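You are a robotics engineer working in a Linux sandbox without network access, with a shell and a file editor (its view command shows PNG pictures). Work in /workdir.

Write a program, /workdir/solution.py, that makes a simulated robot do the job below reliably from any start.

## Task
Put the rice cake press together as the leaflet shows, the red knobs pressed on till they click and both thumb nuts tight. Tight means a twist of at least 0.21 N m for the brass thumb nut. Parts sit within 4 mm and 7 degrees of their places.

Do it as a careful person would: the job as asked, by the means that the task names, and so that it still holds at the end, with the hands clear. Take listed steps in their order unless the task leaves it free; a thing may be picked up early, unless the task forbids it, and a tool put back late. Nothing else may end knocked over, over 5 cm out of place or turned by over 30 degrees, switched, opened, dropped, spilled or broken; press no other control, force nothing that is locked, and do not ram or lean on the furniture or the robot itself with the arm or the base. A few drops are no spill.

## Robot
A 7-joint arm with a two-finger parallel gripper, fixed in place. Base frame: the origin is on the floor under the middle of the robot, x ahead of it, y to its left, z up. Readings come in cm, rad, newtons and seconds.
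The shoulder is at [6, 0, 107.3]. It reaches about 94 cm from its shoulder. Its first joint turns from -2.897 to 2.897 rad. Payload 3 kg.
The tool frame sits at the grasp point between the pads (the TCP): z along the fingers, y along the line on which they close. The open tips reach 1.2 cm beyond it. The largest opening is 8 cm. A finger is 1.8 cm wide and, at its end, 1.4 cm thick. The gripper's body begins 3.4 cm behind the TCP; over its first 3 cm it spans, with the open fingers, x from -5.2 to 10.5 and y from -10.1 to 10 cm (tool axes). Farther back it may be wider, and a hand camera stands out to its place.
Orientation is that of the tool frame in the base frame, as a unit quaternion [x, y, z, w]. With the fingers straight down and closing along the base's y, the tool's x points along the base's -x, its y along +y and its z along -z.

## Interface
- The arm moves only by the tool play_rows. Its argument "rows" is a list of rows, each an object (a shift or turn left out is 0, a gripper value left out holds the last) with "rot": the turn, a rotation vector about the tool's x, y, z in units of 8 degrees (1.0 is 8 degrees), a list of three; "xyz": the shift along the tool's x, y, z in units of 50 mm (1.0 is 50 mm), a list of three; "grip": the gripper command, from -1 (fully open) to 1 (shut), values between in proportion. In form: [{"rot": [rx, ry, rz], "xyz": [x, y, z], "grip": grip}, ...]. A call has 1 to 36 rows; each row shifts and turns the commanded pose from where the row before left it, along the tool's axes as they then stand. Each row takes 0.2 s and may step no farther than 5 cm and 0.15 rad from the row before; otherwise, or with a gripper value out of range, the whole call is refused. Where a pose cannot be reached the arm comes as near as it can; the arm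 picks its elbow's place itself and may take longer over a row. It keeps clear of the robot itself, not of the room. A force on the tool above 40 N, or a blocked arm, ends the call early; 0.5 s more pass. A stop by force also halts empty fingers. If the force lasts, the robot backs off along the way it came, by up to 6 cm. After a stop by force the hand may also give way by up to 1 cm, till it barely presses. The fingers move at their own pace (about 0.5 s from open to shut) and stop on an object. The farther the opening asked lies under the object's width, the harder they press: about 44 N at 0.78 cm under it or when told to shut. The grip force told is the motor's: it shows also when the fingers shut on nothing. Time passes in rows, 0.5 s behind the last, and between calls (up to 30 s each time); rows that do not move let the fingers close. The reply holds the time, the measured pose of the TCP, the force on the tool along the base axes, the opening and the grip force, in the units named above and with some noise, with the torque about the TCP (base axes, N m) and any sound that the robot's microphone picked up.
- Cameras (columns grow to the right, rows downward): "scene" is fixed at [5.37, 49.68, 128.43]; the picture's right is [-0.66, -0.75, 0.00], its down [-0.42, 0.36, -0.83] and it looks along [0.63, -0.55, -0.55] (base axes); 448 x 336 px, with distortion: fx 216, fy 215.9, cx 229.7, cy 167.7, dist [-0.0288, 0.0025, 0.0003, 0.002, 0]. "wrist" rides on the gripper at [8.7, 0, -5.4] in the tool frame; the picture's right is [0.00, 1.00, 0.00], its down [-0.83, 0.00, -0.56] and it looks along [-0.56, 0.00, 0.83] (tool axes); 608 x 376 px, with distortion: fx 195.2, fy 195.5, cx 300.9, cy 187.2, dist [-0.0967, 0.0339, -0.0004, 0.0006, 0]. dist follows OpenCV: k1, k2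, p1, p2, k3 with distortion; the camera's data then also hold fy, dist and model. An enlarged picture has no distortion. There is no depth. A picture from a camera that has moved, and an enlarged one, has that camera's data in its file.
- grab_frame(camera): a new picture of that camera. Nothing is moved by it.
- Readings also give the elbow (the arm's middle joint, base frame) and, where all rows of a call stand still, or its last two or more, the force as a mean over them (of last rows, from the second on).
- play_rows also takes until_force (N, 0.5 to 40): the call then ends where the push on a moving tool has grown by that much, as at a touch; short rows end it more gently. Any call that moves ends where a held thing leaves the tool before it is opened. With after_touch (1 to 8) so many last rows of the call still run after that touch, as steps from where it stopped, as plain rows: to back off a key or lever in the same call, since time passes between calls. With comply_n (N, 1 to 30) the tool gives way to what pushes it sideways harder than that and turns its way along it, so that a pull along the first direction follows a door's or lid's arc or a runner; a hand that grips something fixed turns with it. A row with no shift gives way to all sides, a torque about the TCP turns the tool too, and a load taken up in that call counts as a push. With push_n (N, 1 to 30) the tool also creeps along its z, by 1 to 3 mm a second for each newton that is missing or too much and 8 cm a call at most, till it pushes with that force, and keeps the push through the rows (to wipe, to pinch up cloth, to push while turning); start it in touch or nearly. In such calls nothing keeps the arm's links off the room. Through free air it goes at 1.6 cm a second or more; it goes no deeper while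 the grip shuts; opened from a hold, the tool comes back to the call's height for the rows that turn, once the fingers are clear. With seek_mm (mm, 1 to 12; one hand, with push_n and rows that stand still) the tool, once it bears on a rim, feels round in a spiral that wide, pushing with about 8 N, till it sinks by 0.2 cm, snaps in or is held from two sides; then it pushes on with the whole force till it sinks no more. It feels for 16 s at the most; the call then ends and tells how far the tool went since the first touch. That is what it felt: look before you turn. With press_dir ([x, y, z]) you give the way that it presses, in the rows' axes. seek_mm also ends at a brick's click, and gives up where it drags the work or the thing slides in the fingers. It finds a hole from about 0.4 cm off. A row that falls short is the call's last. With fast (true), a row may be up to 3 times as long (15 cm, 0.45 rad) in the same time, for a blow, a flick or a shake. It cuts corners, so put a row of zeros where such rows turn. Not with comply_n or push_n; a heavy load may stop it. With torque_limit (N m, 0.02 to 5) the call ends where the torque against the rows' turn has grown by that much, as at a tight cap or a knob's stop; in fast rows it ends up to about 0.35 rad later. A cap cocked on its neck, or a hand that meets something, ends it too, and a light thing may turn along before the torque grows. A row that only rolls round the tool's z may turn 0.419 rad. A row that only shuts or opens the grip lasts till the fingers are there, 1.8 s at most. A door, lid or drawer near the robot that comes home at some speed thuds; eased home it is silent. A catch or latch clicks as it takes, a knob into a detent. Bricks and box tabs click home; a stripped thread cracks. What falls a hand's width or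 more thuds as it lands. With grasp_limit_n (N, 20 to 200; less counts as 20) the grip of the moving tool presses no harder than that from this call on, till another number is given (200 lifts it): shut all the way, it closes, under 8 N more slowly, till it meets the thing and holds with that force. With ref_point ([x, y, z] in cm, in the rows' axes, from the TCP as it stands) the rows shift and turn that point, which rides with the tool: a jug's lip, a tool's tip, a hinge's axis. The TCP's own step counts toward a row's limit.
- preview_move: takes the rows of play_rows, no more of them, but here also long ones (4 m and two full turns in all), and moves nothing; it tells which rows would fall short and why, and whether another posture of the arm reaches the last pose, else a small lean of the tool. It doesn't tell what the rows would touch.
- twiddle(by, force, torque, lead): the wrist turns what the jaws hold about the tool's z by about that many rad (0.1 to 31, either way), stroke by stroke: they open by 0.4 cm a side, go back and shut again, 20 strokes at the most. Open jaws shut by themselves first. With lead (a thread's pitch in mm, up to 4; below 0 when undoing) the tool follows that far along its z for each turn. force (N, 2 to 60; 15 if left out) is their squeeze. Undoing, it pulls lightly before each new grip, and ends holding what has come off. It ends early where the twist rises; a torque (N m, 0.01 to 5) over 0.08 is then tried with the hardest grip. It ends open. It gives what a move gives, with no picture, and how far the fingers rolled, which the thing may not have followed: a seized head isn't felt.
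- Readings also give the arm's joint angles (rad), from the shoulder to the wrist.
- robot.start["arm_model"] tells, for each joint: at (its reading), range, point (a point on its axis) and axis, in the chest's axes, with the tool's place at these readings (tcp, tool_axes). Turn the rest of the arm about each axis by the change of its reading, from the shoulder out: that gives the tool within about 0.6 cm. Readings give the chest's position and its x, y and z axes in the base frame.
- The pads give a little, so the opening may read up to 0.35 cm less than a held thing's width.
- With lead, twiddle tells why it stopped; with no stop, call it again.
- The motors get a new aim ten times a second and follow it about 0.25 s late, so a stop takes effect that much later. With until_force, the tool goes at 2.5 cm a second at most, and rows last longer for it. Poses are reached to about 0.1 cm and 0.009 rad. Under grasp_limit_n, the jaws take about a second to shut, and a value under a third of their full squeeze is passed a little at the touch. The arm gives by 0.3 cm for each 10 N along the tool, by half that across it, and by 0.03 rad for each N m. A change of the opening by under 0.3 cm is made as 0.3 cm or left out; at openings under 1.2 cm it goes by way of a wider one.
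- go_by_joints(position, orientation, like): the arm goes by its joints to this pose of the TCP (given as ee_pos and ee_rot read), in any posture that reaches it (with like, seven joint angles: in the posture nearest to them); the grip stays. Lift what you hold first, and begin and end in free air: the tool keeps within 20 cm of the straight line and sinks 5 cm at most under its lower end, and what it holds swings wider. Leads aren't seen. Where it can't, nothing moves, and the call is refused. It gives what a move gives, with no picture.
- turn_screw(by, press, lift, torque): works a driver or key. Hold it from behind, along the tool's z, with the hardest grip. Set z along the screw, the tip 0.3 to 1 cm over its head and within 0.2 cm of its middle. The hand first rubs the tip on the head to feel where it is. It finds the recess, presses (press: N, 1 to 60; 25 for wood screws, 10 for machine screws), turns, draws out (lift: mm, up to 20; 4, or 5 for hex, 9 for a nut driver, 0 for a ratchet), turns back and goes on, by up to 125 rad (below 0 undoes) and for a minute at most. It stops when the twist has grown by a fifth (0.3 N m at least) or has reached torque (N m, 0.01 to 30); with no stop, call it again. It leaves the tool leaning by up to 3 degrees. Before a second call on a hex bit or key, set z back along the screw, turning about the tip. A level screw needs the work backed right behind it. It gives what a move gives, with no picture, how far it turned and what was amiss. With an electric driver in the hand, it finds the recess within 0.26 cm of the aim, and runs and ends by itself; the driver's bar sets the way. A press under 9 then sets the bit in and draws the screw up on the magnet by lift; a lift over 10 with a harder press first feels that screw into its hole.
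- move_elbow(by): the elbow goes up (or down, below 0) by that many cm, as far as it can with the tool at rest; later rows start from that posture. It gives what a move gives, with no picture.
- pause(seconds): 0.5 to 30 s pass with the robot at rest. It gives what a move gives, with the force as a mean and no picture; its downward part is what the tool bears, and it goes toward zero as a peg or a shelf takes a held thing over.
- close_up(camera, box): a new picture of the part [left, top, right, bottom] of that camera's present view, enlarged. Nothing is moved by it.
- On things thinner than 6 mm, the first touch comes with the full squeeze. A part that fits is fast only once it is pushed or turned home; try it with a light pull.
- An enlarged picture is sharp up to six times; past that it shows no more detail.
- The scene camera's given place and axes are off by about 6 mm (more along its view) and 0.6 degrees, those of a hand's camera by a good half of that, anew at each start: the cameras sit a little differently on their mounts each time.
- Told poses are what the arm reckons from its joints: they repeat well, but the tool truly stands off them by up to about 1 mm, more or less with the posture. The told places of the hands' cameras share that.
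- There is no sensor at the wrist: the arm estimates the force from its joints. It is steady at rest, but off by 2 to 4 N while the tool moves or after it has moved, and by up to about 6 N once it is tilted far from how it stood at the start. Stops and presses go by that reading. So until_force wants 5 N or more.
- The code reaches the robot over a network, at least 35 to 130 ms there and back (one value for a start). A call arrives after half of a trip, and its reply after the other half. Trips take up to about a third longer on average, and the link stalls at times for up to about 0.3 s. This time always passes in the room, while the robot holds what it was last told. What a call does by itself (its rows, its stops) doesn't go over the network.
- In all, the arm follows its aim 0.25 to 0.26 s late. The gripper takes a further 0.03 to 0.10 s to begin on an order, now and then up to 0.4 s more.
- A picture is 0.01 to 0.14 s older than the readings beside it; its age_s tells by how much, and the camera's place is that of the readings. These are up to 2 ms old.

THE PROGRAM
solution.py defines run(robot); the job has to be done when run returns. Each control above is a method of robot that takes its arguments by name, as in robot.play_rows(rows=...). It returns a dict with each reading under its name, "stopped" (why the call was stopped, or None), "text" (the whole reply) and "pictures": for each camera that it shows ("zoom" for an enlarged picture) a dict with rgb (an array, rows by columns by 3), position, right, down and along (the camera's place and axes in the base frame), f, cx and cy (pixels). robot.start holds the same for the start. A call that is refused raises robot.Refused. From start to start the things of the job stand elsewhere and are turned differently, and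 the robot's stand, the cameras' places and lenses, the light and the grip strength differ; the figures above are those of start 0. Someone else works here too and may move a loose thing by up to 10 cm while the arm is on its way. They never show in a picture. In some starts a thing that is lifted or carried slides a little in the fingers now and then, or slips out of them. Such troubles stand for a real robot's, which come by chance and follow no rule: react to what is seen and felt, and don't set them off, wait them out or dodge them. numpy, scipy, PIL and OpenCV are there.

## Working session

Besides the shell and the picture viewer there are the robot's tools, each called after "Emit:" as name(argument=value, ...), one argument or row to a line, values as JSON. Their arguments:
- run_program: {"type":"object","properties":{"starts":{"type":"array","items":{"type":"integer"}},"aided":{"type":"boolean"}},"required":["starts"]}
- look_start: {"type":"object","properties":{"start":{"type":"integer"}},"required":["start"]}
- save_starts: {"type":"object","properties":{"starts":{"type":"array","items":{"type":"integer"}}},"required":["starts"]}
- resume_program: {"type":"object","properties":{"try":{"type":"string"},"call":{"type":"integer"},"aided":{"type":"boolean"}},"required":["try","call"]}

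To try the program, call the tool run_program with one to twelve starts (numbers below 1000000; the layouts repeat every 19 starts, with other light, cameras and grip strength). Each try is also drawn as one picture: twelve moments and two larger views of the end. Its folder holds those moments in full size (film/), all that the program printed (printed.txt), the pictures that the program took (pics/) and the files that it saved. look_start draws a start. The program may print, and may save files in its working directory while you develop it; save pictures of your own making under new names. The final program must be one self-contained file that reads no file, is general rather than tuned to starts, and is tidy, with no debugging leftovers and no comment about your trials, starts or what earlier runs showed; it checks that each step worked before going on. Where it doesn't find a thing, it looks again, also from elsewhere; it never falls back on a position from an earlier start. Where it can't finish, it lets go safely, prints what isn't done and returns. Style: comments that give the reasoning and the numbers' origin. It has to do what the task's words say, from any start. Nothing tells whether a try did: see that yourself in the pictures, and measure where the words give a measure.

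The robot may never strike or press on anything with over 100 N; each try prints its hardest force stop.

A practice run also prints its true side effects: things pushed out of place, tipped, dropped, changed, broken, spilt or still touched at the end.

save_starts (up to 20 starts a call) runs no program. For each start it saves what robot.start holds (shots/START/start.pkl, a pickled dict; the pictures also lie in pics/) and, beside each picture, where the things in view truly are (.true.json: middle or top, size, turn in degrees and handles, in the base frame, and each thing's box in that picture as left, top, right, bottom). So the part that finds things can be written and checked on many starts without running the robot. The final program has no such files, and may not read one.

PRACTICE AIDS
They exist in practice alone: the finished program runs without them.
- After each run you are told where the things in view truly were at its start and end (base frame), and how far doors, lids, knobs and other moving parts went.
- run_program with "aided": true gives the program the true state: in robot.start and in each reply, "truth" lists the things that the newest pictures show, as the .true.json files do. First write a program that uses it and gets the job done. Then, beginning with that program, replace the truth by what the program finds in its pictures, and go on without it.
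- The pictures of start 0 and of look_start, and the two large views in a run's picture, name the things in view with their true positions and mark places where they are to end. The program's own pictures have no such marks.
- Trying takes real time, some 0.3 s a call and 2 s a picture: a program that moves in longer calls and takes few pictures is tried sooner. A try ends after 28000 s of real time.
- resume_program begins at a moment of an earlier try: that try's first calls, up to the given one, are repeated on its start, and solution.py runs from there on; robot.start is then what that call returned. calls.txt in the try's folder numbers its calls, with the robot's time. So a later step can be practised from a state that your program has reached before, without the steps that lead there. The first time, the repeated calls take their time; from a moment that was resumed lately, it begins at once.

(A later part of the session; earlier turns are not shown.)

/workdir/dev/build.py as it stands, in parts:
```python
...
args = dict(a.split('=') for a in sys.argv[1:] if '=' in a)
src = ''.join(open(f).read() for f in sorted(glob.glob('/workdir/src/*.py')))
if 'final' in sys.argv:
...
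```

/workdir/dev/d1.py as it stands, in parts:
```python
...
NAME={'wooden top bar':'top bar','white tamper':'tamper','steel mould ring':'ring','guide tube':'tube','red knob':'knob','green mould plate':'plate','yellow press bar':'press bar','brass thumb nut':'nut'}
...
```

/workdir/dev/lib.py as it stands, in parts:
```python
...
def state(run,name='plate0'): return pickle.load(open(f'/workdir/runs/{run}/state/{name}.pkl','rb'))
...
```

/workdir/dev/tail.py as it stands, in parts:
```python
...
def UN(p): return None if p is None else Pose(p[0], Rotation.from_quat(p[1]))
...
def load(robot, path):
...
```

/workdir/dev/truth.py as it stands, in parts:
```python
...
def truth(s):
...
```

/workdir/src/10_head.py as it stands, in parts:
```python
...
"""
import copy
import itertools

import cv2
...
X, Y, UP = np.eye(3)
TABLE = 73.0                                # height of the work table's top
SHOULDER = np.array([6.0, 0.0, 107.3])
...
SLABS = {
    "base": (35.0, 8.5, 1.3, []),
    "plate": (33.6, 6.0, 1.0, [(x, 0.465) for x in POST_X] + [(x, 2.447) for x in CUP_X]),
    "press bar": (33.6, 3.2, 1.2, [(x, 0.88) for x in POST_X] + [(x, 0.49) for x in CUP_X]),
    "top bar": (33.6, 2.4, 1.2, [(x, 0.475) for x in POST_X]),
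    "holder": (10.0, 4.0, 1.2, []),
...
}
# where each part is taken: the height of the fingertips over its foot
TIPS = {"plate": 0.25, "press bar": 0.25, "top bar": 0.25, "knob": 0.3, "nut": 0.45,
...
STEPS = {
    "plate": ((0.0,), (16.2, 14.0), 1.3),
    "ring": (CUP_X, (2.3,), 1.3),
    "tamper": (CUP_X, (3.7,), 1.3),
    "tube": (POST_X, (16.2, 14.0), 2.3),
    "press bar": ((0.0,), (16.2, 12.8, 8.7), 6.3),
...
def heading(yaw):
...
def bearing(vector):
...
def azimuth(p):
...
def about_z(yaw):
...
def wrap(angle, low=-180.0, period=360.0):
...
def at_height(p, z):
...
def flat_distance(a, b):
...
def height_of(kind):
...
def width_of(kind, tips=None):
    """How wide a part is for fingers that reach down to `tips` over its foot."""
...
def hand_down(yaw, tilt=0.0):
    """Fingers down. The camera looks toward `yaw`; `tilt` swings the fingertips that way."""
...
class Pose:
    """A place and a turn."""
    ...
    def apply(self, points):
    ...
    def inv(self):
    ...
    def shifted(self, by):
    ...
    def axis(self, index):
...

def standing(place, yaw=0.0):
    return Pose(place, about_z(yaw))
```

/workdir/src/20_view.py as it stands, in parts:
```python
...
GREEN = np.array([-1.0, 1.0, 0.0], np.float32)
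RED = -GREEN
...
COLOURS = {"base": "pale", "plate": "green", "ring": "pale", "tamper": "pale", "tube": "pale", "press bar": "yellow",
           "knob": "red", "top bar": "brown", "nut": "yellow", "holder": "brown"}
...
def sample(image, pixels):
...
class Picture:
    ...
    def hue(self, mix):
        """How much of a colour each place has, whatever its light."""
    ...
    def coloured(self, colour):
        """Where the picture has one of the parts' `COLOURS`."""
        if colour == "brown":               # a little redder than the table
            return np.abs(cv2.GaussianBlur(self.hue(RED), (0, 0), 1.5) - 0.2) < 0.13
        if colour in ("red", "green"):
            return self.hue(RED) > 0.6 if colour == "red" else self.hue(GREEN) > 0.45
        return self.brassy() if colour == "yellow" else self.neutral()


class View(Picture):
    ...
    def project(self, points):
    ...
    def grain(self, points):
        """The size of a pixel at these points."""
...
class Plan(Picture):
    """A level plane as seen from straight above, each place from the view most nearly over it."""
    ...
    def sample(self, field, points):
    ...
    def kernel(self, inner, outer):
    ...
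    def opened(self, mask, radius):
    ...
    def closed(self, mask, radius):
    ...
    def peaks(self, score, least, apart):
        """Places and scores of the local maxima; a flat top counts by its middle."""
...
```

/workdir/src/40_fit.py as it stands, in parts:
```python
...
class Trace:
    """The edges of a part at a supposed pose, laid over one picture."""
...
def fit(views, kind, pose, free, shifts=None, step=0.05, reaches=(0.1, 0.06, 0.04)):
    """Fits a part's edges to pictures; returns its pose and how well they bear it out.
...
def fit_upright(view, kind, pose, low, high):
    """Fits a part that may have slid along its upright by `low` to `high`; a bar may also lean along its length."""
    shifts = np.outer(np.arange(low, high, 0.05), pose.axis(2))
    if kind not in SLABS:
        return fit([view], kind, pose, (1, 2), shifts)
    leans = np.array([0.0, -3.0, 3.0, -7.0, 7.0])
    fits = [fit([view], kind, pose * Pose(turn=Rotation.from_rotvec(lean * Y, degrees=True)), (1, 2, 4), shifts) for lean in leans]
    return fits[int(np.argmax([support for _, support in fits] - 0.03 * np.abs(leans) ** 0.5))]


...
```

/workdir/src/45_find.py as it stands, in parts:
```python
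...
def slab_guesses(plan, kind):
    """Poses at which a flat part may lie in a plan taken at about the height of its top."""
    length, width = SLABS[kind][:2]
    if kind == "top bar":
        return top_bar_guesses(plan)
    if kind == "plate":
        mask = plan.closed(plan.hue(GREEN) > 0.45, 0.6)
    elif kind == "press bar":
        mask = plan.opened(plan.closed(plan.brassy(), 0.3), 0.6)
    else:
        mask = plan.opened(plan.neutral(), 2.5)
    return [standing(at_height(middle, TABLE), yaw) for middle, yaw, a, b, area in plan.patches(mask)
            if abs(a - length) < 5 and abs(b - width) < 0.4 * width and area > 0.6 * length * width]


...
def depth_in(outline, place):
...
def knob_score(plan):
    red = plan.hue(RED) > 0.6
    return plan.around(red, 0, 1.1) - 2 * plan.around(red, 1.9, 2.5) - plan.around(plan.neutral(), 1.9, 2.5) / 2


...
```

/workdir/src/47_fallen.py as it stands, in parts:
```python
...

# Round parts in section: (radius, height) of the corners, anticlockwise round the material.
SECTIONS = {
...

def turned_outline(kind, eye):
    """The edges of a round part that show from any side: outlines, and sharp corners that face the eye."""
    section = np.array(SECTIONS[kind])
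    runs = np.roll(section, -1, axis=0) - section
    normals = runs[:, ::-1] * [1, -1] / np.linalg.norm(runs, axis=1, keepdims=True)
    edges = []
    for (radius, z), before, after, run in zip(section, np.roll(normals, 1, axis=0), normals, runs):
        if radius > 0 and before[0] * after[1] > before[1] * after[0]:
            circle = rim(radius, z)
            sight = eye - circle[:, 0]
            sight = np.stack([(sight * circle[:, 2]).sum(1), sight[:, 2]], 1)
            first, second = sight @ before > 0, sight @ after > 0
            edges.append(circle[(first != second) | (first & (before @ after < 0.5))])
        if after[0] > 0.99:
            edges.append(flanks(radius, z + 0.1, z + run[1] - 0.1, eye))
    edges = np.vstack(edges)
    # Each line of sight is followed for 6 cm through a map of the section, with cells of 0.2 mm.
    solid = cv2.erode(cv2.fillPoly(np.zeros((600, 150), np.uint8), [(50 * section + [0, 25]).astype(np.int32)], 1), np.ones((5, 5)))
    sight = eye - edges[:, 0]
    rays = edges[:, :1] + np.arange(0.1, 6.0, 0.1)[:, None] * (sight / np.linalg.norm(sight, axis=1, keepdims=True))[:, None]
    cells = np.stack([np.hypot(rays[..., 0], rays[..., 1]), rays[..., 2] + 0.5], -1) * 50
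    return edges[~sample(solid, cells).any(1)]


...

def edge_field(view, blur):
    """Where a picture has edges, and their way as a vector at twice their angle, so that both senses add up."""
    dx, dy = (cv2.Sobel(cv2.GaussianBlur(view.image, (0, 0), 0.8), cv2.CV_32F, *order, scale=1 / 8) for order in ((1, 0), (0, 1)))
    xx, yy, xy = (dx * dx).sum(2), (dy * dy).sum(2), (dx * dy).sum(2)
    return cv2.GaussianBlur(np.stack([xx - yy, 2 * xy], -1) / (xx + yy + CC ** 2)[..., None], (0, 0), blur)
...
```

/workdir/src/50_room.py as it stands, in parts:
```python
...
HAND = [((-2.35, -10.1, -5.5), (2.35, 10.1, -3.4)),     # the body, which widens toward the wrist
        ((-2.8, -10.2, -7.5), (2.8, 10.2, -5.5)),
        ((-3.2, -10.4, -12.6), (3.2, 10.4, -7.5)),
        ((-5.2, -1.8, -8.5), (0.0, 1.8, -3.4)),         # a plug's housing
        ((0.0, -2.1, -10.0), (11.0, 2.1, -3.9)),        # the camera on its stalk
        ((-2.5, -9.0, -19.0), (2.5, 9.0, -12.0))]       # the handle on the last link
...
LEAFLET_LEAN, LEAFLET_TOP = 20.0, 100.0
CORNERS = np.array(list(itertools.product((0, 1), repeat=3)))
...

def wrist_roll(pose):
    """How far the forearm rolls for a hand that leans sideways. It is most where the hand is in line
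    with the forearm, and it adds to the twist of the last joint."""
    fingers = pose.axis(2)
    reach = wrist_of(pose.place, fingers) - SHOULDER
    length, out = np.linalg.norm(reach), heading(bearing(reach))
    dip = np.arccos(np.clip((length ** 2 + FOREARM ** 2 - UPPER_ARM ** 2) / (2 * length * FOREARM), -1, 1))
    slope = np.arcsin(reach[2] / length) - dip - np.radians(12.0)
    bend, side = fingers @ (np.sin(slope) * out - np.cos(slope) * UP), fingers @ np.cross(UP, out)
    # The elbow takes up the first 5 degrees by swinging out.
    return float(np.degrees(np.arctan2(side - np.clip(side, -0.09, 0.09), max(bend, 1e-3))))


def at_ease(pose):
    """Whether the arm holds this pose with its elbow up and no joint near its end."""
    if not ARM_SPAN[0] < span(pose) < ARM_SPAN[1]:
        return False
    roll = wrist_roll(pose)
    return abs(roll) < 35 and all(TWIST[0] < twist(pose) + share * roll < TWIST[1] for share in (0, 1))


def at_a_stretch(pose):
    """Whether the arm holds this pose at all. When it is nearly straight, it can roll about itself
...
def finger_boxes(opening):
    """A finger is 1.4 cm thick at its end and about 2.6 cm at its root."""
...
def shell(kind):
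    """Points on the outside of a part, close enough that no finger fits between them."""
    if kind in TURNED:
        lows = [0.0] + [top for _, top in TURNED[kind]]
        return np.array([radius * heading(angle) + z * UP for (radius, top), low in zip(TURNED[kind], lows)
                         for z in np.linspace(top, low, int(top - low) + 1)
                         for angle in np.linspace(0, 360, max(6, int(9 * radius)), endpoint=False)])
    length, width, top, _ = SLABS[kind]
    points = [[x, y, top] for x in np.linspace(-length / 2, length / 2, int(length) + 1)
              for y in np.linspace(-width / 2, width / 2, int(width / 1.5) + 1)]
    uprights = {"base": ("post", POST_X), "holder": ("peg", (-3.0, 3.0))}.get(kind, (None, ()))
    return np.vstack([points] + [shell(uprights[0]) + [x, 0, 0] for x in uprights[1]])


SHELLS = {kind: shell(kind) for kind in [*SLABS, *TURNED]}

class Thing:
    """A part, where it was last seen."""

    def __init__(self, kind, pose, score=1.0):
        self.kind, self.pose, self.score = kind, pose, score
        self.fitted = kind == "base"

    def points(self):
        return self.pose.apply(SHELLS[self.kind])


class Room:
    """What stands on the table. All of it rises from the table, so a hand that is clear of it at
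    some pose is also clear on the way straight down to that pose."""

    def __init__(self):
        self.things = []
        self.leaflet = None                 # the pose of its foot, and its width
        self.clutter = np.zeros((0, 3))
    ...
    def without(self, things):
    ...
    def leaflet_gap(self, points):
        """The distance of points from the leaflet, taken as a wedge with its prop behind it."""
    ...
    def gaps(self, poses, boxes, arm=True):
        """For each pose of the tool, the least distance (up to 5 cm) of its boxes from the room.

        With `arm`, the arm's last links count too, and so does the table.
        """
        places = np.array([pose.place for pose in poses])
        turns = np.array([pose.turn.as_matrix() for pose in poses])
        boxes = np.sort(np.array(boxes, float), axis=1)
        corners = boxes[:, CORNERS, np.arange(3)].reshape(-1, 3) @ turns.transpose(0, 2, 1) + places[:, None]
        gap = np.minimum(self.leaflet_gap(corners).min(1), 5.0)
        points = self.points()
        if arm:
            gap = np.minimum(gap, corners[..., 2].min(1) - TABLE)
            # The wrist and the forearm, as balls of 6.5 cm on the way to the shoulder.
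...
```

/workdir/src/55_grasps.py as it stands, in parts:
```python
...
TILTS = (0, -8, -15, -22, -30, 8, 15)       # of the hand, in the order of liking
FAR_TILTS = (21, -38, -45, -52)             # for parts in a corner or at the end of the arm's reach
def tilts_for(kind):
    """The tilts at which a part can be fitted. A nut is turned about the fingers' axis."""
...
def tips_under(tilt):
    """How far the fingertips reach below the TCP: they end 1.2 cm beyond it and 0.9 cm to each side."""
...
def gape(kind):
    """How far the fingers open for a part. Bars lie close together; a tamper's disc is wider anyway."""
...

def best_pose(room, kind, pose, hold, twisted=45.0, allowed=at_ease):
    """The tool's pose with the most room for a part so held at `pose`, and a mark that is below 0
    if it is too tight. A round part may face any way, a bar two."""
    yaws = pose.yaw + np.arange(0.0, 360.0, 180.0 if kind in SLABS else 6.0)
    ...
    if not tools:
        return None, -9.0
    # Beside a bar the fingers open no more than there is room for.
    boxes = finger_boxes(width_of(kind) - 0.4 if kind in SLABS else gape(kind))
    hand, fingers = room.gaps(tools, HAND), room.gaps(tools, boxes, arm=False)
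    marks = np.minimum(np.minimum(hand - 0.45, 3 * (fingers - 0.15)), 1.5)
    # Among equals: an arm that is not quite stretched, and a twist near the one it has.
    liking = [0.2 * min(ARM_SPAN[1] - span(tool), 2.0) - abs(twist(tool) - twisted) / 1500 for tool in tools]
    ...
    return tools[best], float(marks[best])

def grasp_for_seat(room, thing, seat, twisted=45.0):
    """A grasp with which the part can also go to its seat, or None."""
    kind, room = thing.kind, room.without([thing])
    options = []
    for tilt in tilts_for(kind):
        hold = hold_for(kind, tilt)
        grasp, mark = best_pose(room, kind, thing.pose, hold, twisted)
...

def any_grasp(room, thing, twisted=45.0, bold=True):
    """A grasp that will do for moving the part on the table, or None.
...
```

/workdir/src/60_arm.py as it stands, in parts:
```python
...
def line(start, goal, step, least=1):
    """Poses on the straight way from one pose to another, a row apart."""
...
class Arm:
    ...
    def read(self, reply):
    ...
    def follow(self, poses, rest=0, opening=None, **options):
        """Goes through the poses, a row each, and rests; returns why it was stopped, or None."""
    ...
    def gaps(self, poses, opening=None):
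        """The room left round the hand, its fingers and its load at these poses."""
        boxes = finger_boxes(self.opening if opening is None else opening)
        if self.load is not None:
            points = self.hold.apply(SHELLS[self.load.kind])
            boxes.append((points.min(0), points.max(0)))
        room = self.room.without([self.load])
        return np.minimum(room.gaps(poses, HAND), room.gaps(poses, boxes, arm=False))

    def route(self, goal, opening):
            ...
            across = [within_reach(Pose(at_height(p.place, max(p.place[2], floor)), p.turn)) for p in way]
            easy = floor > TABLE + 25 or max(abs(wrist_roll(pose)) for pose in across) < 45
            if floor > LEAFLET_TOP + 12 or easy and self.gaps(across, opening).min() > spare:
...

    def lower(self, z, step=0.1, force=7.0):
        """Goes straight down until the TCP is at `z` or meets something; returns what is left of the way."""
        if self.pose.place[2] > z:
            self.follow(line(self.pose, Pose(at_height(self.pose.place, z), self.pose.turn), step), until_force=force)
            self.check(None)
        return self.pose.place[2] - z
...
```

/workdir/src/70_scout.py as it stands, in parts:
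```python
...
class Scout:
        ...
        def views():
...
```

View /workdir/v/a.png

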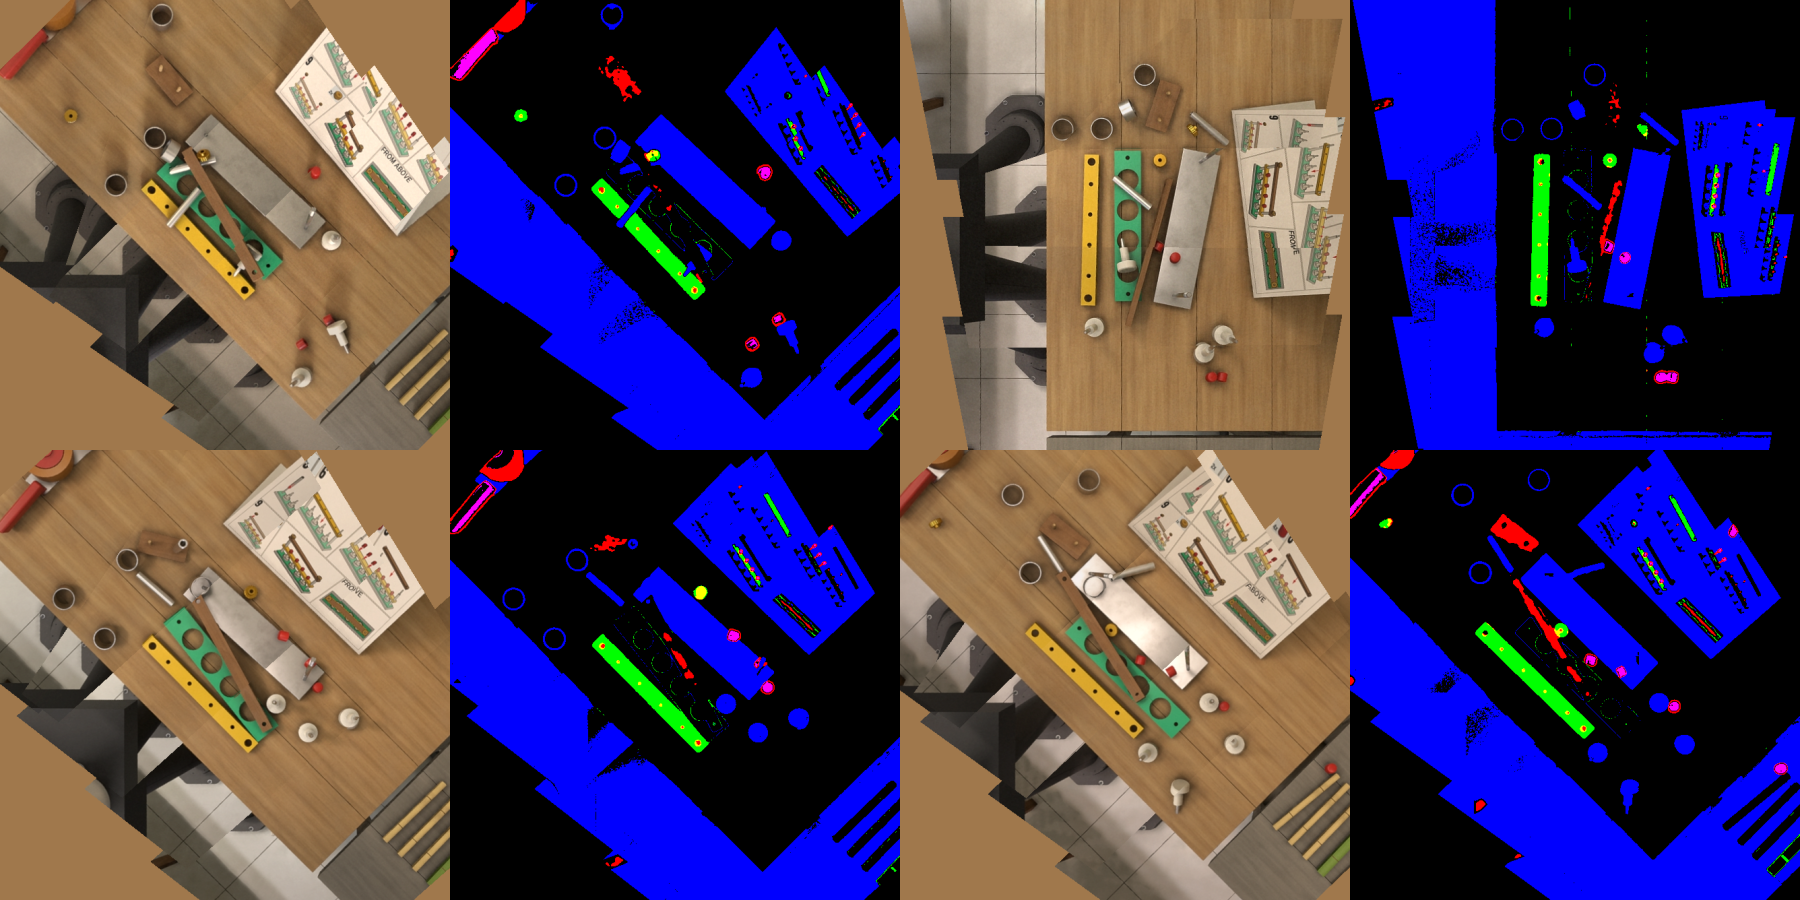

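```bash
cd /workdir; python3 - <<'E'
import re
def sub(p, a, b, n=1):
    s=open('/workdir/src/'+p).read(); assert s.count(a)>=1, (p,a); assert n!=1 or s.count(a)==1,(p,a,s.count(a)); open('/workdir/src/'+p,'w').write(s.replace(a,b))
# ---- head
sub('10_head.py','import copy\nimport itertools','import copy\nimport functools\nimport itertools')
sub('10_head.py','''# where each part is taken''','''# the same in section: (radius, height) of the corners, anticlockwise round the material
SECTIONS = {
    "ring": [(2.19, 0.0), (2.39, 0.0), (2.39, 2.4), (2.19, 2.4)],
    "tamper": [(0.0, 0.0), (1.92, 0.0), (2.12, 0.2), (2.12, 1.6), (0.9, 1.6), (0.9, 5.0), (0.4, 5.0), (0.4, 7.15),
               (0.2, 7.4), (0.0, 7.4)],
    "tube": [(0.46, 0.0), (0.8, 0.0), (0.8, 10.5), (0.46, 10.5)],
    "knob": [(0.4, 0.0), (1.09, 0.0), (1.09, 1.55), (0.99, 1.8), (0.74, 1.9), (0.0, 1.9), (0.0, 1.2), (0.4, 1.2)],
    "nut": [(0.4, 0.0), (0.8, 0.0), (0.8, 0.6), (1.43, 0.6), (1.43, 1.6), (0.4, 1.6)],
}
REVERSIBLE = ("ring", "tube", *SLABS)       # these are the same either way up
# where each part is taken''')
sub('10_head.py','''def standing(place, yaw=0.0):
    return Pose(place, about_z(yaw))''','''def standing(place, yaw=0.0):
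    return Pose(place, about_z(yaw))


def leaning(angle):
    return Pose(turn=Rotation.from_rotvec(angle * Y, degrees=True))


def middle_of(kind, pose):
    return pose.apply(height_of(kind) / 2 * UP)


def turned_over(kind, pose):
    return pose * leaning(180.0).shifted(height_of(kind) * UP)


def spun(pose, y):
    """The pose, turned about its own z until its y lies as nearly as it can along `y`."""
    return pose * standing(np.zeros(3), bearing(pose.turn.inv().apply(y)) - 90.0)''')
sub('40_fit.py','pose * Pose(turn=Rotation.from_rotvec(lean * Y, degrees=True))','pose * leaning(lean)')
sub('20_view.py','''        if colour == "brown":               # a little redder than the table
            return np.abs(cv2.GaussianBlur(self.hue(RED), (0, 0), 1.5) - 0.2) < 0.13
''','''        if colour == "brown":               # a little redder than the table, so it is given by degrees
            return np.clip(self.hue(RED) / 0.12, 0, 1) * ~self.coloured("red")
''')
sub('45_find.py','plan.closed(plan.hue(GREEN) > 0.45, 0.6)','plan.closed(plan.coloured("green"), 0.6)')
sub('45_find.py','red = plan.hue(RED) > 0.6','red = plan.coloured("red")')
# ---- room
sub('50_room.py','''def wrist_roll(pose):
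    """How far the forearm rolls for a hand that leans sideways. It is most where the hand is in line
    with the forearm, and it adds to the twist of the last joint."""''','''def wrist_angles(pose):
    """How far the hand bends down from the forearm, and how far the forearm rolls for a hand that leans
    sideways. The roll is most where the two are in line, and it adds to the twist of the last joint."""''')
sub('50_room.py','''    return float(np.degrees(np.arctan2(side - np.clip(side, -0.09, 0.09), max(bend, 1e-3))))''',
'''    return np.degrees([np.arcsin(bend), np.arctan2(side - np.clip(side, -0.09, 0.09), max(bend, 1e-3))])''')
sub('50_room.py','''    roll = wrist_roll(pose)
    return abs(roll) < 35 and all(''','''    bend, roll = wrist_angles(pose)         # the wrist bends up by 33 degrees at most
    return bend > -25 and abs(roll) < 35 and all(''')
sub('60_arm.py','abs(wrist_roll(pose))','abs(wrist_angles(pose)[1])')
sub('50_room.py','int(top - low) + 1)','int(top - low) + 2)')
sub('50_room.py','''    uprights = {"base"''','''    points += (CORNERS[::2] * [length, width, 0] - [length / 2, width / 2, 0]).tolist()
    uprights = {"base"''')
sub('50_room.py','''        self.fitted = kind == "base"
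''','''        self.fitted = kind == "base"        # whether it is part of the press
        self.fallen = False                 # whether it lies other than upright on the table
''')
sub('50_room.py','''class Thing:''','''def corners_of(boxes):
    return np.array(boxes, float)[:, CORNERS, np.arange(3)].reshape(-1, 3)


class Thing:''')
sub('50_room.py','boxes[:, CORNERS, np.arange(3)].reshape(-1, 3) @ turns','corners_of(boxes) @ turns')
sub('50_room.py','''    def points(self):
        sets = [thing.points() for thing in self.things] + [self.clutter]
        if self.leaflet is not None:
            foot, width = self.leaflet
            slope, rise = np.tan(np.radians(LEAFLET_LEAN)), LEAFLET_TOP - TABLE
            sets += [foot.apply(np.linspace([x, 0, 0], [x, slope * rise, rise], 30)) for x in (-width / 2, width / 2)]
            sets.append(foot.apply(np.linspace([-width / 2, slope * rise, rise], [width / 2, slope * rise, rise], 42)))
        return np.vstack(sets)
''','''    def points(self):
        return np.vstack([thing.points() for thing in self.things] + [self.clutter, self.leaflet_edges()])

    def leaflet_edges(self):
        if self.leaflet is None:
            return np.zeros((0, 3))
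        (foot, width), rise = self.leaflet, LEAFLET_TOP - TABLE
        side, top = width / 2 * X, rise * (UP + np.tan(np.radians(LEAFLET_LEAN)) * Y)
        corners = [-side, top - side, top + side, side]
        return foot.apply(np.vstack([np.linspace(a, b, 36) for a, b in zip(corners, corners[1:])]))
''')
# ---- grasps
sub('55_grasps.py','''def best_pose(room''','''def marks_for(room, kind, tools):
    """How much room the hand has to take or leave a part at each of these poses; below 0 it is too tight."""
    # Beside a bar the fingers open no more than there is room for.
    boxes = finger_boxes(width_of(kind) - 0.4 if kind in SLABS else gape(kind))
    hand, fingers = room.gaps(tools, HAND), room.gaps(tools, boxes, arm=False)
    return np.minimum(np.minimum(hand - 0.45, 3 * (fingers - 0.15)), 1.5)


def best_pose(room''')
sub('55_grasps.py','''    """The tool's pose with the most room for a part so held at `pose`, and a mark that is below 0
    if it is too tight. A round part may face any way, a bar two."""''','''    """The tool's pose with the most room for a part so held at `pose`, and its mark.

    A round part may face any way, a bar two.
    """''')
sub('55_grasps.py','''        return None, -9.0
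    # Beside a bar the fingers open no more than there is room for.
    boxes = finger_boxes(width_of(kind) - 0.4 if kind in SLABS else gape(kind))
    hand, fingers = room.gaps(tools, HAND), room.gaps(tools, boxes, arm=False)
    marks = np.minimum(np.minimum(hand - 0.45, 3 * (fingers - 0.15)), 1.5)
''','''        return None, -9.0
    marks = marks_for(room, kind, tools)
''')
sub('55_grasps.py','''    kind, room = thing.kind, room.without([thing])
    options = []
    for tilt in tilts_for(kind):
''','''    kind, room = thing.kind, room.without([thing])
    options = []
    for tilt in () if thing.fallen else tilts_for(kind):
''')
sub('55_grasps.py','''def any_grasp(room''','''def over_table(tool):
    """How much lower the tool could be before the hand or the fingertips come too near the table."""
    hand, fingers = (tool.apply(corners_of(boxes))[:, 2].min() - TABLE for boxes in (HAND, finger_boxes(4.0)))
    return min(hand - 0.6, fingers - 0.12)


def set_down(kind, hold):
    """How to put a part so held on the table, as nearly upright as the hand allows.

    Returns the pose of the spot in the tool frame and the lean that is left. Let go with less than
    some 38 degrees, a part rocks onto its foot; a tube does from 8.
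    """
    fingers = hold.inv().axis(2)
    tilt = np.degrees(np.arctan2(fingers[0], -fingers[2]))
    for lean in np.arange(max(abs(tilt) - 68.0, 0.0), abs(tilt) + 3.0, 3.0):
        part = leaning(lean * np.sign(tilt))
        tool = part.shifted(-part.apply(SHELLS[kind])[:, 2].min() * UP) * hold.inv()
        if over_table(tool.shifted(TABLE * UP)) > 0:
            return tool.inv(), lean
    return hold, 180.0


@functools.lru_cache(None)
def holds_across(kind):
    """All ways to hold a part with the fingers closing across its axis, each with the lean it would be left at."""
    middle = {"tamper": 3.9, "tube": 8.8, "nut": 1.1}.get(kind, height_of(kind) / 2) * UP
    holds = []
    for tilt, beyond in itertools.product((0,) if kind in SLABS else range(-180, 180, 5), (0.0, 0.3, 0.6, 0.85)):
        hold = Pose(middle - hand_down(0.0, tilt).apply(beyond * UP), hand_down(0.0, tilt)).inv()
        if hold.apply(SHELLS[kind])[:, 2].min() > -3.0 and (abs(tilt) <= 90 or kind not in REVERSIBLE):
            holds.append((hold, set_down(kind, hold)[1] + 5 * beyond))      # a deep grip is worth a few degrees
    return sorted(holds, key=lambda option: option[1])


def fallen_grasp(room, thing):
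    """A grasp on a fallen part from which it can be turned as far upright as may be, or None."""
    kind, room = thing.kind, room.without([thing])
    poses = [thing.pose, turned_over(kind, thing.pose)][:1 + (kind in REVERSIBLE)]
    if kind not in SLABS:
        poses = [spun(pose, np.cross(UP, pose.axis(2))) for pose in poses]
    poses = [pose * standing(np.zeros(3), yaw) for pose in poses for yaw in range(0, 360, 180 if kind in SLABS else 15)]
    poses = [pose for pose in poses if abs(pose.axis(1)[2]) < 0.4]          # the wide hand cannot lean far sideways
    best, grasp = -np.inf, None
    for hold, lean in holds_across(kind):
        if 0.8 - lean / 15 < best:
            break
        tools = [tool for tool in (pose * hold.inv() for pose in poses)
                 if tool.axis(2)[2] < -0.6 and over_table(tool) > 0 and at_ease(tool)]
        for tool, mark in zip(tools, marks_for(room, kind, tools) if tools else []):
            worth = min(mark, 0.8) - lean / 15 - abs(tool.axis(1)[2]) - abs(tool.tilt) / 300
            if mark > 0 and worth > best:
                best, grasp = worth, tool
    return grasp


def any_grasp(room''')
sub('55_grasps.py','''    kind, room = thing.kind, room.without([thing])
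    high =''','''    if thing.fallen:
        return fallen_grasp(room, thing)
    kind, room = thing.kind, room.without([thing])
    high =''')
s=open('/workdir/src/55_grasps.py').read()
s+='''

def drags_for(room, thing):
    """Ways to draw a part into the open with shut fingertips on its top, best first, as (tool's pose, shift)."""
    room, points, middle = room.without([thing]), thing.points(), middle_of(thing.kind, thing.pose)
    near = points[np.linalg.norm((points - middle)[:, :2], axis=1) < 2.6]
    top = near[near[:, 2] > near[:, 2].max() - 0.15].mean(0)
    others = cKDTree(room.points())

    def openness(way):
        gaps = [min(others.query(points + far * way)[0].min(), room.leaflet_gap(points + far * way).min(),
                    depth_in(room.table, middle + far * way) - 3.0, 4.0) for far in (1.0, 2.0, 4.0)]
        return sum(gaps) - (flat_distance(middle, SHOULDER) > 70) * 3.0 * way @ heading(azimuth(middle))

    for way in sorted(map(heading, range(0, 360, 30)), key=openness, reverse=True):
        # A part that rolls falls behind the fingertips, so they begin on its far side.
        tools = [Pose(top - 0.5 * way + tips_under(tilt) * UP, hand_down(yaw, tilt))
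                 for tilt in TILTS + FAR_TILTS for yaw in range(0, 360, 15)]
        tools = [tool for tool in tools if at_a_stretch(tool) and at_a_stretch(tool.shifted(3.0 * way))]
        if tools:
            gaps = np.min([room.gaps([tool.shifted(far * way) for tool in tools], HAND + finger_boxes(0.0))
                           for far in (0.0, 1.5, 3.0)], axis=0)
            liking = np.minimum(gaps, 1.0) - [abs(tool.tilt) / 100 for tool in tools]
            best = int(np.argmax(np.where(gaps > 0.25, liking, -9)))
            if gaps[best] > 0.25:
                yield tools[best], 3.0 * way
'''
open('/workdir/src/55_grasps.py','w').write(s)
# ---- arm
sub('60_arm.py','''        boxes = finger_boxes(self.opening if opening is None else opening)
        if self.load is not None:
            points = self.hold.apply(SHELLS[self.load.kind])
            boxes.append((points.min(0), points.max(0)))
        room = self.room.without([self.load])
        return np.minimum(room.gaps(poses, HAND), room.gaps(poses, boxes, arm=False))
''','''        boxes = HAND + finger_boxes(self.opening if opening is None else opening)
        if self.load is not None:
            points = self.hold.apply(SHELLS[self.load.kind])
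            boxes.append((points.min(0), points.max(0)))
        return self.room.without([self.load]).gaps(poses, boxes)
''')
sub('60_arm.py','''    def lower(self, z, step=0.1, force=7.0):
        """Goes straight down until the TCP is at `z` or meets something; returns what is left of the way."""
        if self.pose.place[2] > z:
            self.follow(line(self.pose, Pose(at_height(self.pose.place, z), self.pose.turn), step), until_force=force)
''','''    def lower(self, z, step=0.1, force=7.0, up=UP):
        """Goes down along `up` until the TCP is at `z` or meets something; returns what is left of the way."""
        if self.pose.place[2] > z:
            self.follow(line(self.pose, self.pose.shifted((z - self.pose.place[2]) / up[2] * up), step), until_force=force)
''')
# ---- fallen
s=open('/workdir/src/47_fallen.py').read()
s=s[:s.index('# Round parts in section')]+s[s.index('def turned_outline'):s.index('def edge_field')]+'''def edge_field(view, kind, grain):
    """The edges on and round all that has a part's colour, blurred by 2 mm. Their way is given as a vector
    at twice their angle, so that light-to-dark and dark-to-light add up."""
    image = cv2.GaussianBlur(view.image, (0, 0), 0.8)
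    dx, dy = (cv2.Sobel(image, cv2.CV_32F, *order, scale=1 / 8) for order in ((1, 0), (0, 1)))
    xx, yy, xy = (dx * dx).sum(2), (dy * dy).sum(2), (dx * dy).sum(2)
    near = cv2.GaussianBlur(view.coloured(COLOURS[kind]).astype(np.float32), (0, 0), 0.15 / grain)
    weight = np.clip(4 * near, 0.3, 1.0) / (xx + yy + 0.06 ** 2)        # soft shadows change by less than 0.06 a pixel
    return cv2.GaussianBlur(np.stack([xx - yy, 2 * xy], -1) * weight[..., None], (0, 0), 0.22 / grain)


def ways_to_lie(kind, yaw):
    """Turns of a part so close together that its far end moves by about 8 mm from one to the next."""
    if kind in SLABS:
        angles = itertools.product(yaw + np.arange(-6, 7, 2), np.arange(-28, 29, 4), (-20, 0, 20, 90))
        return Rotation.from_euler("ZYX", list(angles), degrees=True)
    step = min(np.degrees(0.8 / np.linalg.norm(SHELLS[kind] - height_of(kind) / 2 * UP, axis=1).max()), 20.0)
    leans = [lean for lean in np.linspace(0, 180, 2 * int(90 / step) + 1) if lean < 91 or kind not in REVERSIBLE]
    angles = [(around, lean) for lean in leans
              for around in np.linspace(0, 360, 1 + int(360 * np.sin(np.radians(lean)) / step), endpoint=False)]
    return Rotation.from_euler("ZY", angles, degrees=True)


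def find_fallen(views, kind, floor, others):
    """The pose of a part that lies anyhow within 3 cm of the pose `floor` and up to 4 cm over it, and its support.

    A bar lies about along the floor's x. The `others` of its kind are passed over.
    """
    fields = [edge_field(view, kind, view.grain(floor.place)) for view in views]
    ticks = np.arange(-3.0, 3.1, 0.4)
    shifts = np.array(list(itertools.product(ticks, ticks, np.arange(-2.0, 2.1, 0.5))), np.float32)
    tries = []
    for turn in ways_to_lie(kind, floor.yaw):
        pose = Pose(floor.place, turn)
        pose = pose.shifted(at_height(floor.place - middle_of(kind, pose), 2.0 - turn.apply(SHELLS[kind])[:, 2].min()))
        score = np.zeros(len(shifts))
        for view, field in zip(views, fields):
            trace = Trace(view, "fallen " + kind, pose)
            some = slice(None, None, len(trace.points) // 50 + 1)
            points, pixels, (x, y) = pose.apply(trace.points[some])[:, None], trace.pixels[some], trace.across[some].T
            if len(points) > 10:
                slopes = (view.project(points + np.eye(3)) - view.project(points - np.eye(3))).astype(np.float32) / 2
                found = sample(field, pixels[:, None].astype(np.float32) + shifts @ slopes)
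                score += ((x * x - y * y) @ found[..., 0] + 2 * x * y @ found[..., 1]) / len(points)
        for other in others:
            apart = np.linalg.norm(middle_of(kind, pose) + shifts - middle_of(kind, other.pose), axis=1)
            score[apart < 0.7 * width_of(kind)] = 0
        tries.append((score.max(), pose.shifted(shifts[score.argmax()])))

    def refined(pose):
        return fit(views, "fallen " + kind, pose, range(6 if kind in SLABS else 5), reaches=(0.45, 0.3, 0.15, 0.08, 0.05))

    fits = [refined(pose) for _, pose in sorted(tries, key=lambda found: -found[0])[:12]]
    pose, support = max(fits, key=lambda found: found[1])
    if kind in REVERSIBLE:
        return pose if pose.axis(2)[2] > 0 else turned_over(kind, pose), support
    return max((pose, support), refined(turned_over(kind, pose)), key=lambda found: found[1])


def strips(plan, field, kind):
    """The places and yaws at which a bar covers more of a field than lies beside it, with their scores."""
    length, width = SLABS[kind][:2]
    ticks = np.arange(-int(length / 2 / plan.step) - 5, int(length / 2 / plan.step) + 6) * plan.step
    cells = np.stack([*np.meshgrid(ticks, ticks), np.zeros((len(ticks),) * 2)], -1)
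    scores = []
    for yaw in range(0, 180, 3):
        along, across = np.abs(cells @ heading(yaw)) - length / 2, np.abs(cells @ heading(yaw + 90)) - width / 2
        on, beside = (along < 0) & (across < 0), (along < 0) & (np.abs(across - 1.0) < 0.7)
        scores.append(cv2.filter2D(field.astype(np.float32), -1, (on / on.sum() - beside / beside.sum()).astype(np.float32)))
    for place, score in plan.peaks(np.max(scores, axis=0), 0.2, 8.0):
        yield standing(at_height(place, TABLE), 3 * np.argmax([plan.sample(each, [place]) for each in scores])), score


def suspects(room, views, kind):
    """Poses on the table near which something of a part's colour lies that is none of the known things,
    each with a score of up to 1."""
    found = []
    for view in views:
        plan = Plan([view], view.place, TABLE + 1.5, 45.0, 0.25 if kind in SLABS else 0.15)

        def cells(points):
            """Where points show in the plan."""
            sight = points - view.place
            hits = view.place + sight * (plan.corner[2] - view.place[2]) / sight[:, 2:]
            return np.rint((hits - plan.corner)[:, :2] / plan.step).astype(np.int32)

        free = cv2.fillConvexPoly(np.zeros(plan.seen.shape, np.uint8), cells(np.insert(room.table, 2, TABLE, axis=1)), 1)
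        if room.leaflet is not None:
            cv2.fillConvexPoly(free, cv2.convexHull(cells(room.leaflet_edges())), 0)
        known = [thing.points() for thing in room.things if COLOURS[thing.kind] == COLOURS[kind]]
        for cell in cells(np.vstack([room.clutter, *known])):
            cv2.circle(free, cell.tolist(), 1, 0, -1)
        field = plan.coloured(COLOURS[kind]) * cv2.erode(free, plan.kernel(0, 0.9)) * plan.seen
        if kind in SLABS:
            sights = strips(plan, field, kind)
        else:
            # How far the part reaches from its middle, and the area (cm2) that it shows at least when it lies in the open
            radius, area = {"ring": (2.7, 3.0), "tamper": (3.5, 10.0), "tube": (5.0, 10.0)}.get(kind, (1.5, 3.0))
            field = field if kind == "ring" else plan.opened(field, 0.2)
            shown = plan.around(field, 0, radius) * np.pi * radius ** 2 / area
            sights = [(standing(at_height(place, TABLE)), min(score, 1.0)) for place, score in plan.peaks(shown, 0.2, radius + 1)]
        # Of several sights of one thing, the fullest and steepest places it best.
        found += [(pose, score - flat_distance(pose.place, view.place) / 200) for pose, score in sights
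                  if room.leaflet_gap(pose.place) > 0 and flat_distance(pose.place, SHOULDER) < 95]
    kept = []
    for pose, score in sorted(found, key=lambda sight: -sight[1]):
        if all(flat_distance(pose.place, other.place) > 3.5 for other, _ in kept):
            kept.append((pose, score))
    return kept
'''
open('/workdir/src/47_fallen.py','w').write(s)
E
cat > dev/d4.py <<'E'
exec(open('/workdir/dev/d1.py').read().split("if __name__")[0])
log=lambda *a: None
def room_of(st):
    r=Room(); r.table=st['table']; r.clutter=st['clutter']; r.leaflet=[(UN(p),w) for p,w in st['leaflets']][0]
    for t in st['things']:
        th=Thing(t['kind'],None); th.__dict__.update(t); th.pose=UN(t['pose']); r.things.append(th)
    return r
if __name__=='__main__':
  for s in (1,3,4,5,6,8,12,13,14):
    run='034_start%d'%s; vs=views(run,'overview',-1); room=room_of(state(run,'dropped')); b,a,n=pickle.load(open(f'/workdir/runs/{run}/truth.pkl','rb'))
    for kind in STEPS:
        if sum(t.kind==kind for t in room.things)==len(STEPS[kind][0]): continue
        t0=time.time(); su=suspects(room,vs,kind); out=[]
        for p,sc in su:
            t=min(a,key=lambda t:flat_distance(t['centre'],p.place)); d=flat_distance(t['centre'],p.place)
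            out.append('%.2f:%s'%(sc,('%s%.1f'%('*' if NAME.get(t['name'])==kind else NAME.get(t['name'],'base')[:3],d)+('/%d'%wrap(p.yaw-t['yaw'],-90,180) if kind in SLABS else '')) if d<6 else '?'))
        miss=[t['centre'] for t in n if NAME[t['name']]==kind and t['centre'][2]>70 and all(flat_distance(t['centre'],p.place)>3 for p,_ in su)]
        print(s,kind,'%.0fs'%(time.time()-t0),' '.join(out[:9]),len(out),'MISS %s'%miss if miss else '')
E
python3 dev/d4.py
```

```text
1 ring 1s 0.97:tam1.5 0.96:tub1.8 0.96:*0.5 0.95:tam1.3 0.95:tam0.2 0.88:? 0.47:? 0.29:? 8 MISS [[22.9, 55.3, 74.2]]
1 tamper 1s 0.98:*0.7 0.96:tub1.7 0.95:*0.2 0.95:rin2.5 0.80:*0.8 0.17:? 6 
1 tube 1s 0.98:tam0.4 0.95:tam0.2 0.95:rin2.6 0.87:tam0.4 0.22:? 5 MISS [[31.4, 49.0, 74.9], [29.5, 39.8, 74.9]]
1 knob 1s 0.92:*0.3 0.36:? 2 
1 top bar 3s 0.35:*0.4/-1 0.21:? 2 
1 nut 1s 0.96:tub3.2 1 
3 ring 1s 0.98:*2.8 0.93:tam1.7 0.92:tam1.6 0.22:tam3.4 4 MISS [[52.5, 42.8, 74.2]]
3 tamper 1s 0.98:tub2.4 0.93:*1.7 0.86:*1.2 0.16:rin1.1 4 MISS [[54.9, -23.5, 76.7]]
3 tube 1s 0.98:*2.1 0.93:tam1.7 0.86:tam1.3 0.81:? 0.17:rin1.9 5 
3 press bar 3s 0.88:*0.4/0 0.63:*4.5/0 0.27:tub5.8/16 0.25:? 4 
3 knob 1s 0.95:*0.3 1 MISS [[63.9, -17.3, 73.9]]
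3 nut 1s 0.98:rin5.3 0.97:tub1.9 0.95:pla5.4 0.94:pre5.5 0.94:? 0.93:? 0.88:pre2.1 7 
4 ring 1s 0.99:tub0.9 0.93:? 0.92:tub0.8 0.91:tam1.7 0.91:? 0.34:pla3.1 0.27:top5.7 0.23:top4.7 0.23:top5.5 10 MISS [[23.6, 52.8, 74.2], [37.6, 49.7, 75.5]]
4 tamper 1s 0.96:tub0.4 0.91:tub1.5 0.91:? 0.91:*0.9 0.35:? 5 MISS [[63.3, 23.9, 76.7], [69.1, 14.6, 76.7]]
4 tube 1s 0.98:*0.5 0.92:*1.5 0.91:tam0.6 0.90:? 4 
4 knob 1s 0.97:*0.1 0.93:*0.3 0.26:? 0.24:? 4 
4 top bar 3s 0.43:*1.2/1 0.33:*3.3/1 0.17:? 0.17:? 4 
4 nut 1s 0.98:top2.7 0.94:? 2 
5 ring 1s 0.96:tub0.3 0.95:*0.5 0.94:tam1.5 0.93:tub2.3 0.92:tub1.8 0.92:tam2.1 0.80:? 0.22:pla4.4 0.16:pla0.8 10 MISS [[73.7, -12.2, 75.0]]
5 tamper 1s 0.96:tub0.3 0.94:*0.8 0.93:tub0.1 0.93:*1.3 0.47:rin0.6 0.14:? 6 
5 tube 1s 0.96:*0.4 0.93:tam0.3 0.93:tam0.8 0.93:*0.1 0.47:rin0.6 0.14:? 6 
5 knob 1s 0.98:? 0.96:? 0.93:*0.0 3 
5 nut 1s 0.97:? 0.54:? 2 
6 tamper 1s 0.98:*0.9 0.95:*0.8 0.93:*1.0 0.91:tub0.8 0.90:? 0.76:tub1.9 0.18:? 7 
6 tube 1s 0.98:tam0.6 0.97:*0.1 0.95:tam0.5 0.93:tam0.9 0.91:*0.8 0.88:? 6 
6 knob 1s 0.97:*0.1 0.95:? 0.92:*0.3 0.30:? 4 
6 top bar 3s 0.41:*0.6/-1 0.20:? 0.17:? 0.15:? 4 
8 tamper 1s 0.99:*2.1 0.95:tub1.1 0.93:*1.8 0.93:tub1.4 4 MISS [[75.2, 18.9, 75.2]]
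8 tube 1s 0.99:tam2.1 0.95:*0.3 0.93:*0.1 0.93:tam1.8 4 
8 knob 1s 0.93:*0.5 0.93:*4.1 2 
8 nut 1s 0.94:? 0.93:tub2.5 2 
12 ring 1s 0.97:*0.3 0.97:*0.1 0.97:tub2.4 0.95:tam1.5 0.91:tub2.2 5 
12 tamper 1s 0.98:tub1.3 0.97:rin0.3 0.95:*0.7 0.92:tub0.8 0.41:rin0.9 5 MISS [[71.0, -19.4, 76.7], [75.3, -15.4, 76.7]]
12 tube 1s 0.99:rin2.8 0.98:*0.1 0.95:tam0.3 0.92:*0.1 4 
12 knob 1s 0.95:*0.3 0.78:top2.6 0.58:*2.7 3 
12 top bar 3s 0.31:*1.6/1 0.22:? 2 
12 nut 1s 0.96:? 0.94:tub3.9 2 
13 ring 1s 0.98:tam0.3 0.97:tub0.1 0.97:*0.5 0.96:tub1.8 0.93:? 0.92:? 0.74:? 0.30:top2.9 0.22:*2.7 10 
13 tamper 1s 0.98:*0.1 0.97:tub0.1 0.92:? 0.39:? 0.30:tub1.9 0.12:? 6 MISS [[57.4, 16.4, 76.7], [66.6, 19.6, 76.7]]
13 tube 1s 0.98:tam0.1 0.97:*0.1 0.91:? 0.67:*4.4 0.29:*4.5 0.11:? 6 
13 knob 1s 0.96:*0.3 0.93:? 0.90:*4.9 0.26:? 4 
13 top bar 3s 0.40:*0.1/2 0.20:? 0.16:? 3 
13 nut 1s 0.94:? 0.16:? 2 
14 tamper 1s 0.96:? 0.94:*0.9 0.94:tub2.3 0.92:*1.1 0.87:tub2.5 0.41:? 6 MISS [[87.4, 3.9, 76.7]]
14 tube 1s 0.95:? 0.94:tam0.4 0.93:*2.4 0.92:tam1.2 0.87:*2.5 5 
14 press bar 4s 0.85:*0.0/0 0.60:kno4.5/-16 0.20:? 3 
14 knob 1s 0.98:? 0.94:? 0.13:*0.8 3 MISS [[89.2, 18.3, 73.9]]
14 nut 1s 0.99:? 0.95:pre4.2 0.94:pre0.5 0.94:tub5.0 0.91:? 0.88:pla5.9 6 
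```

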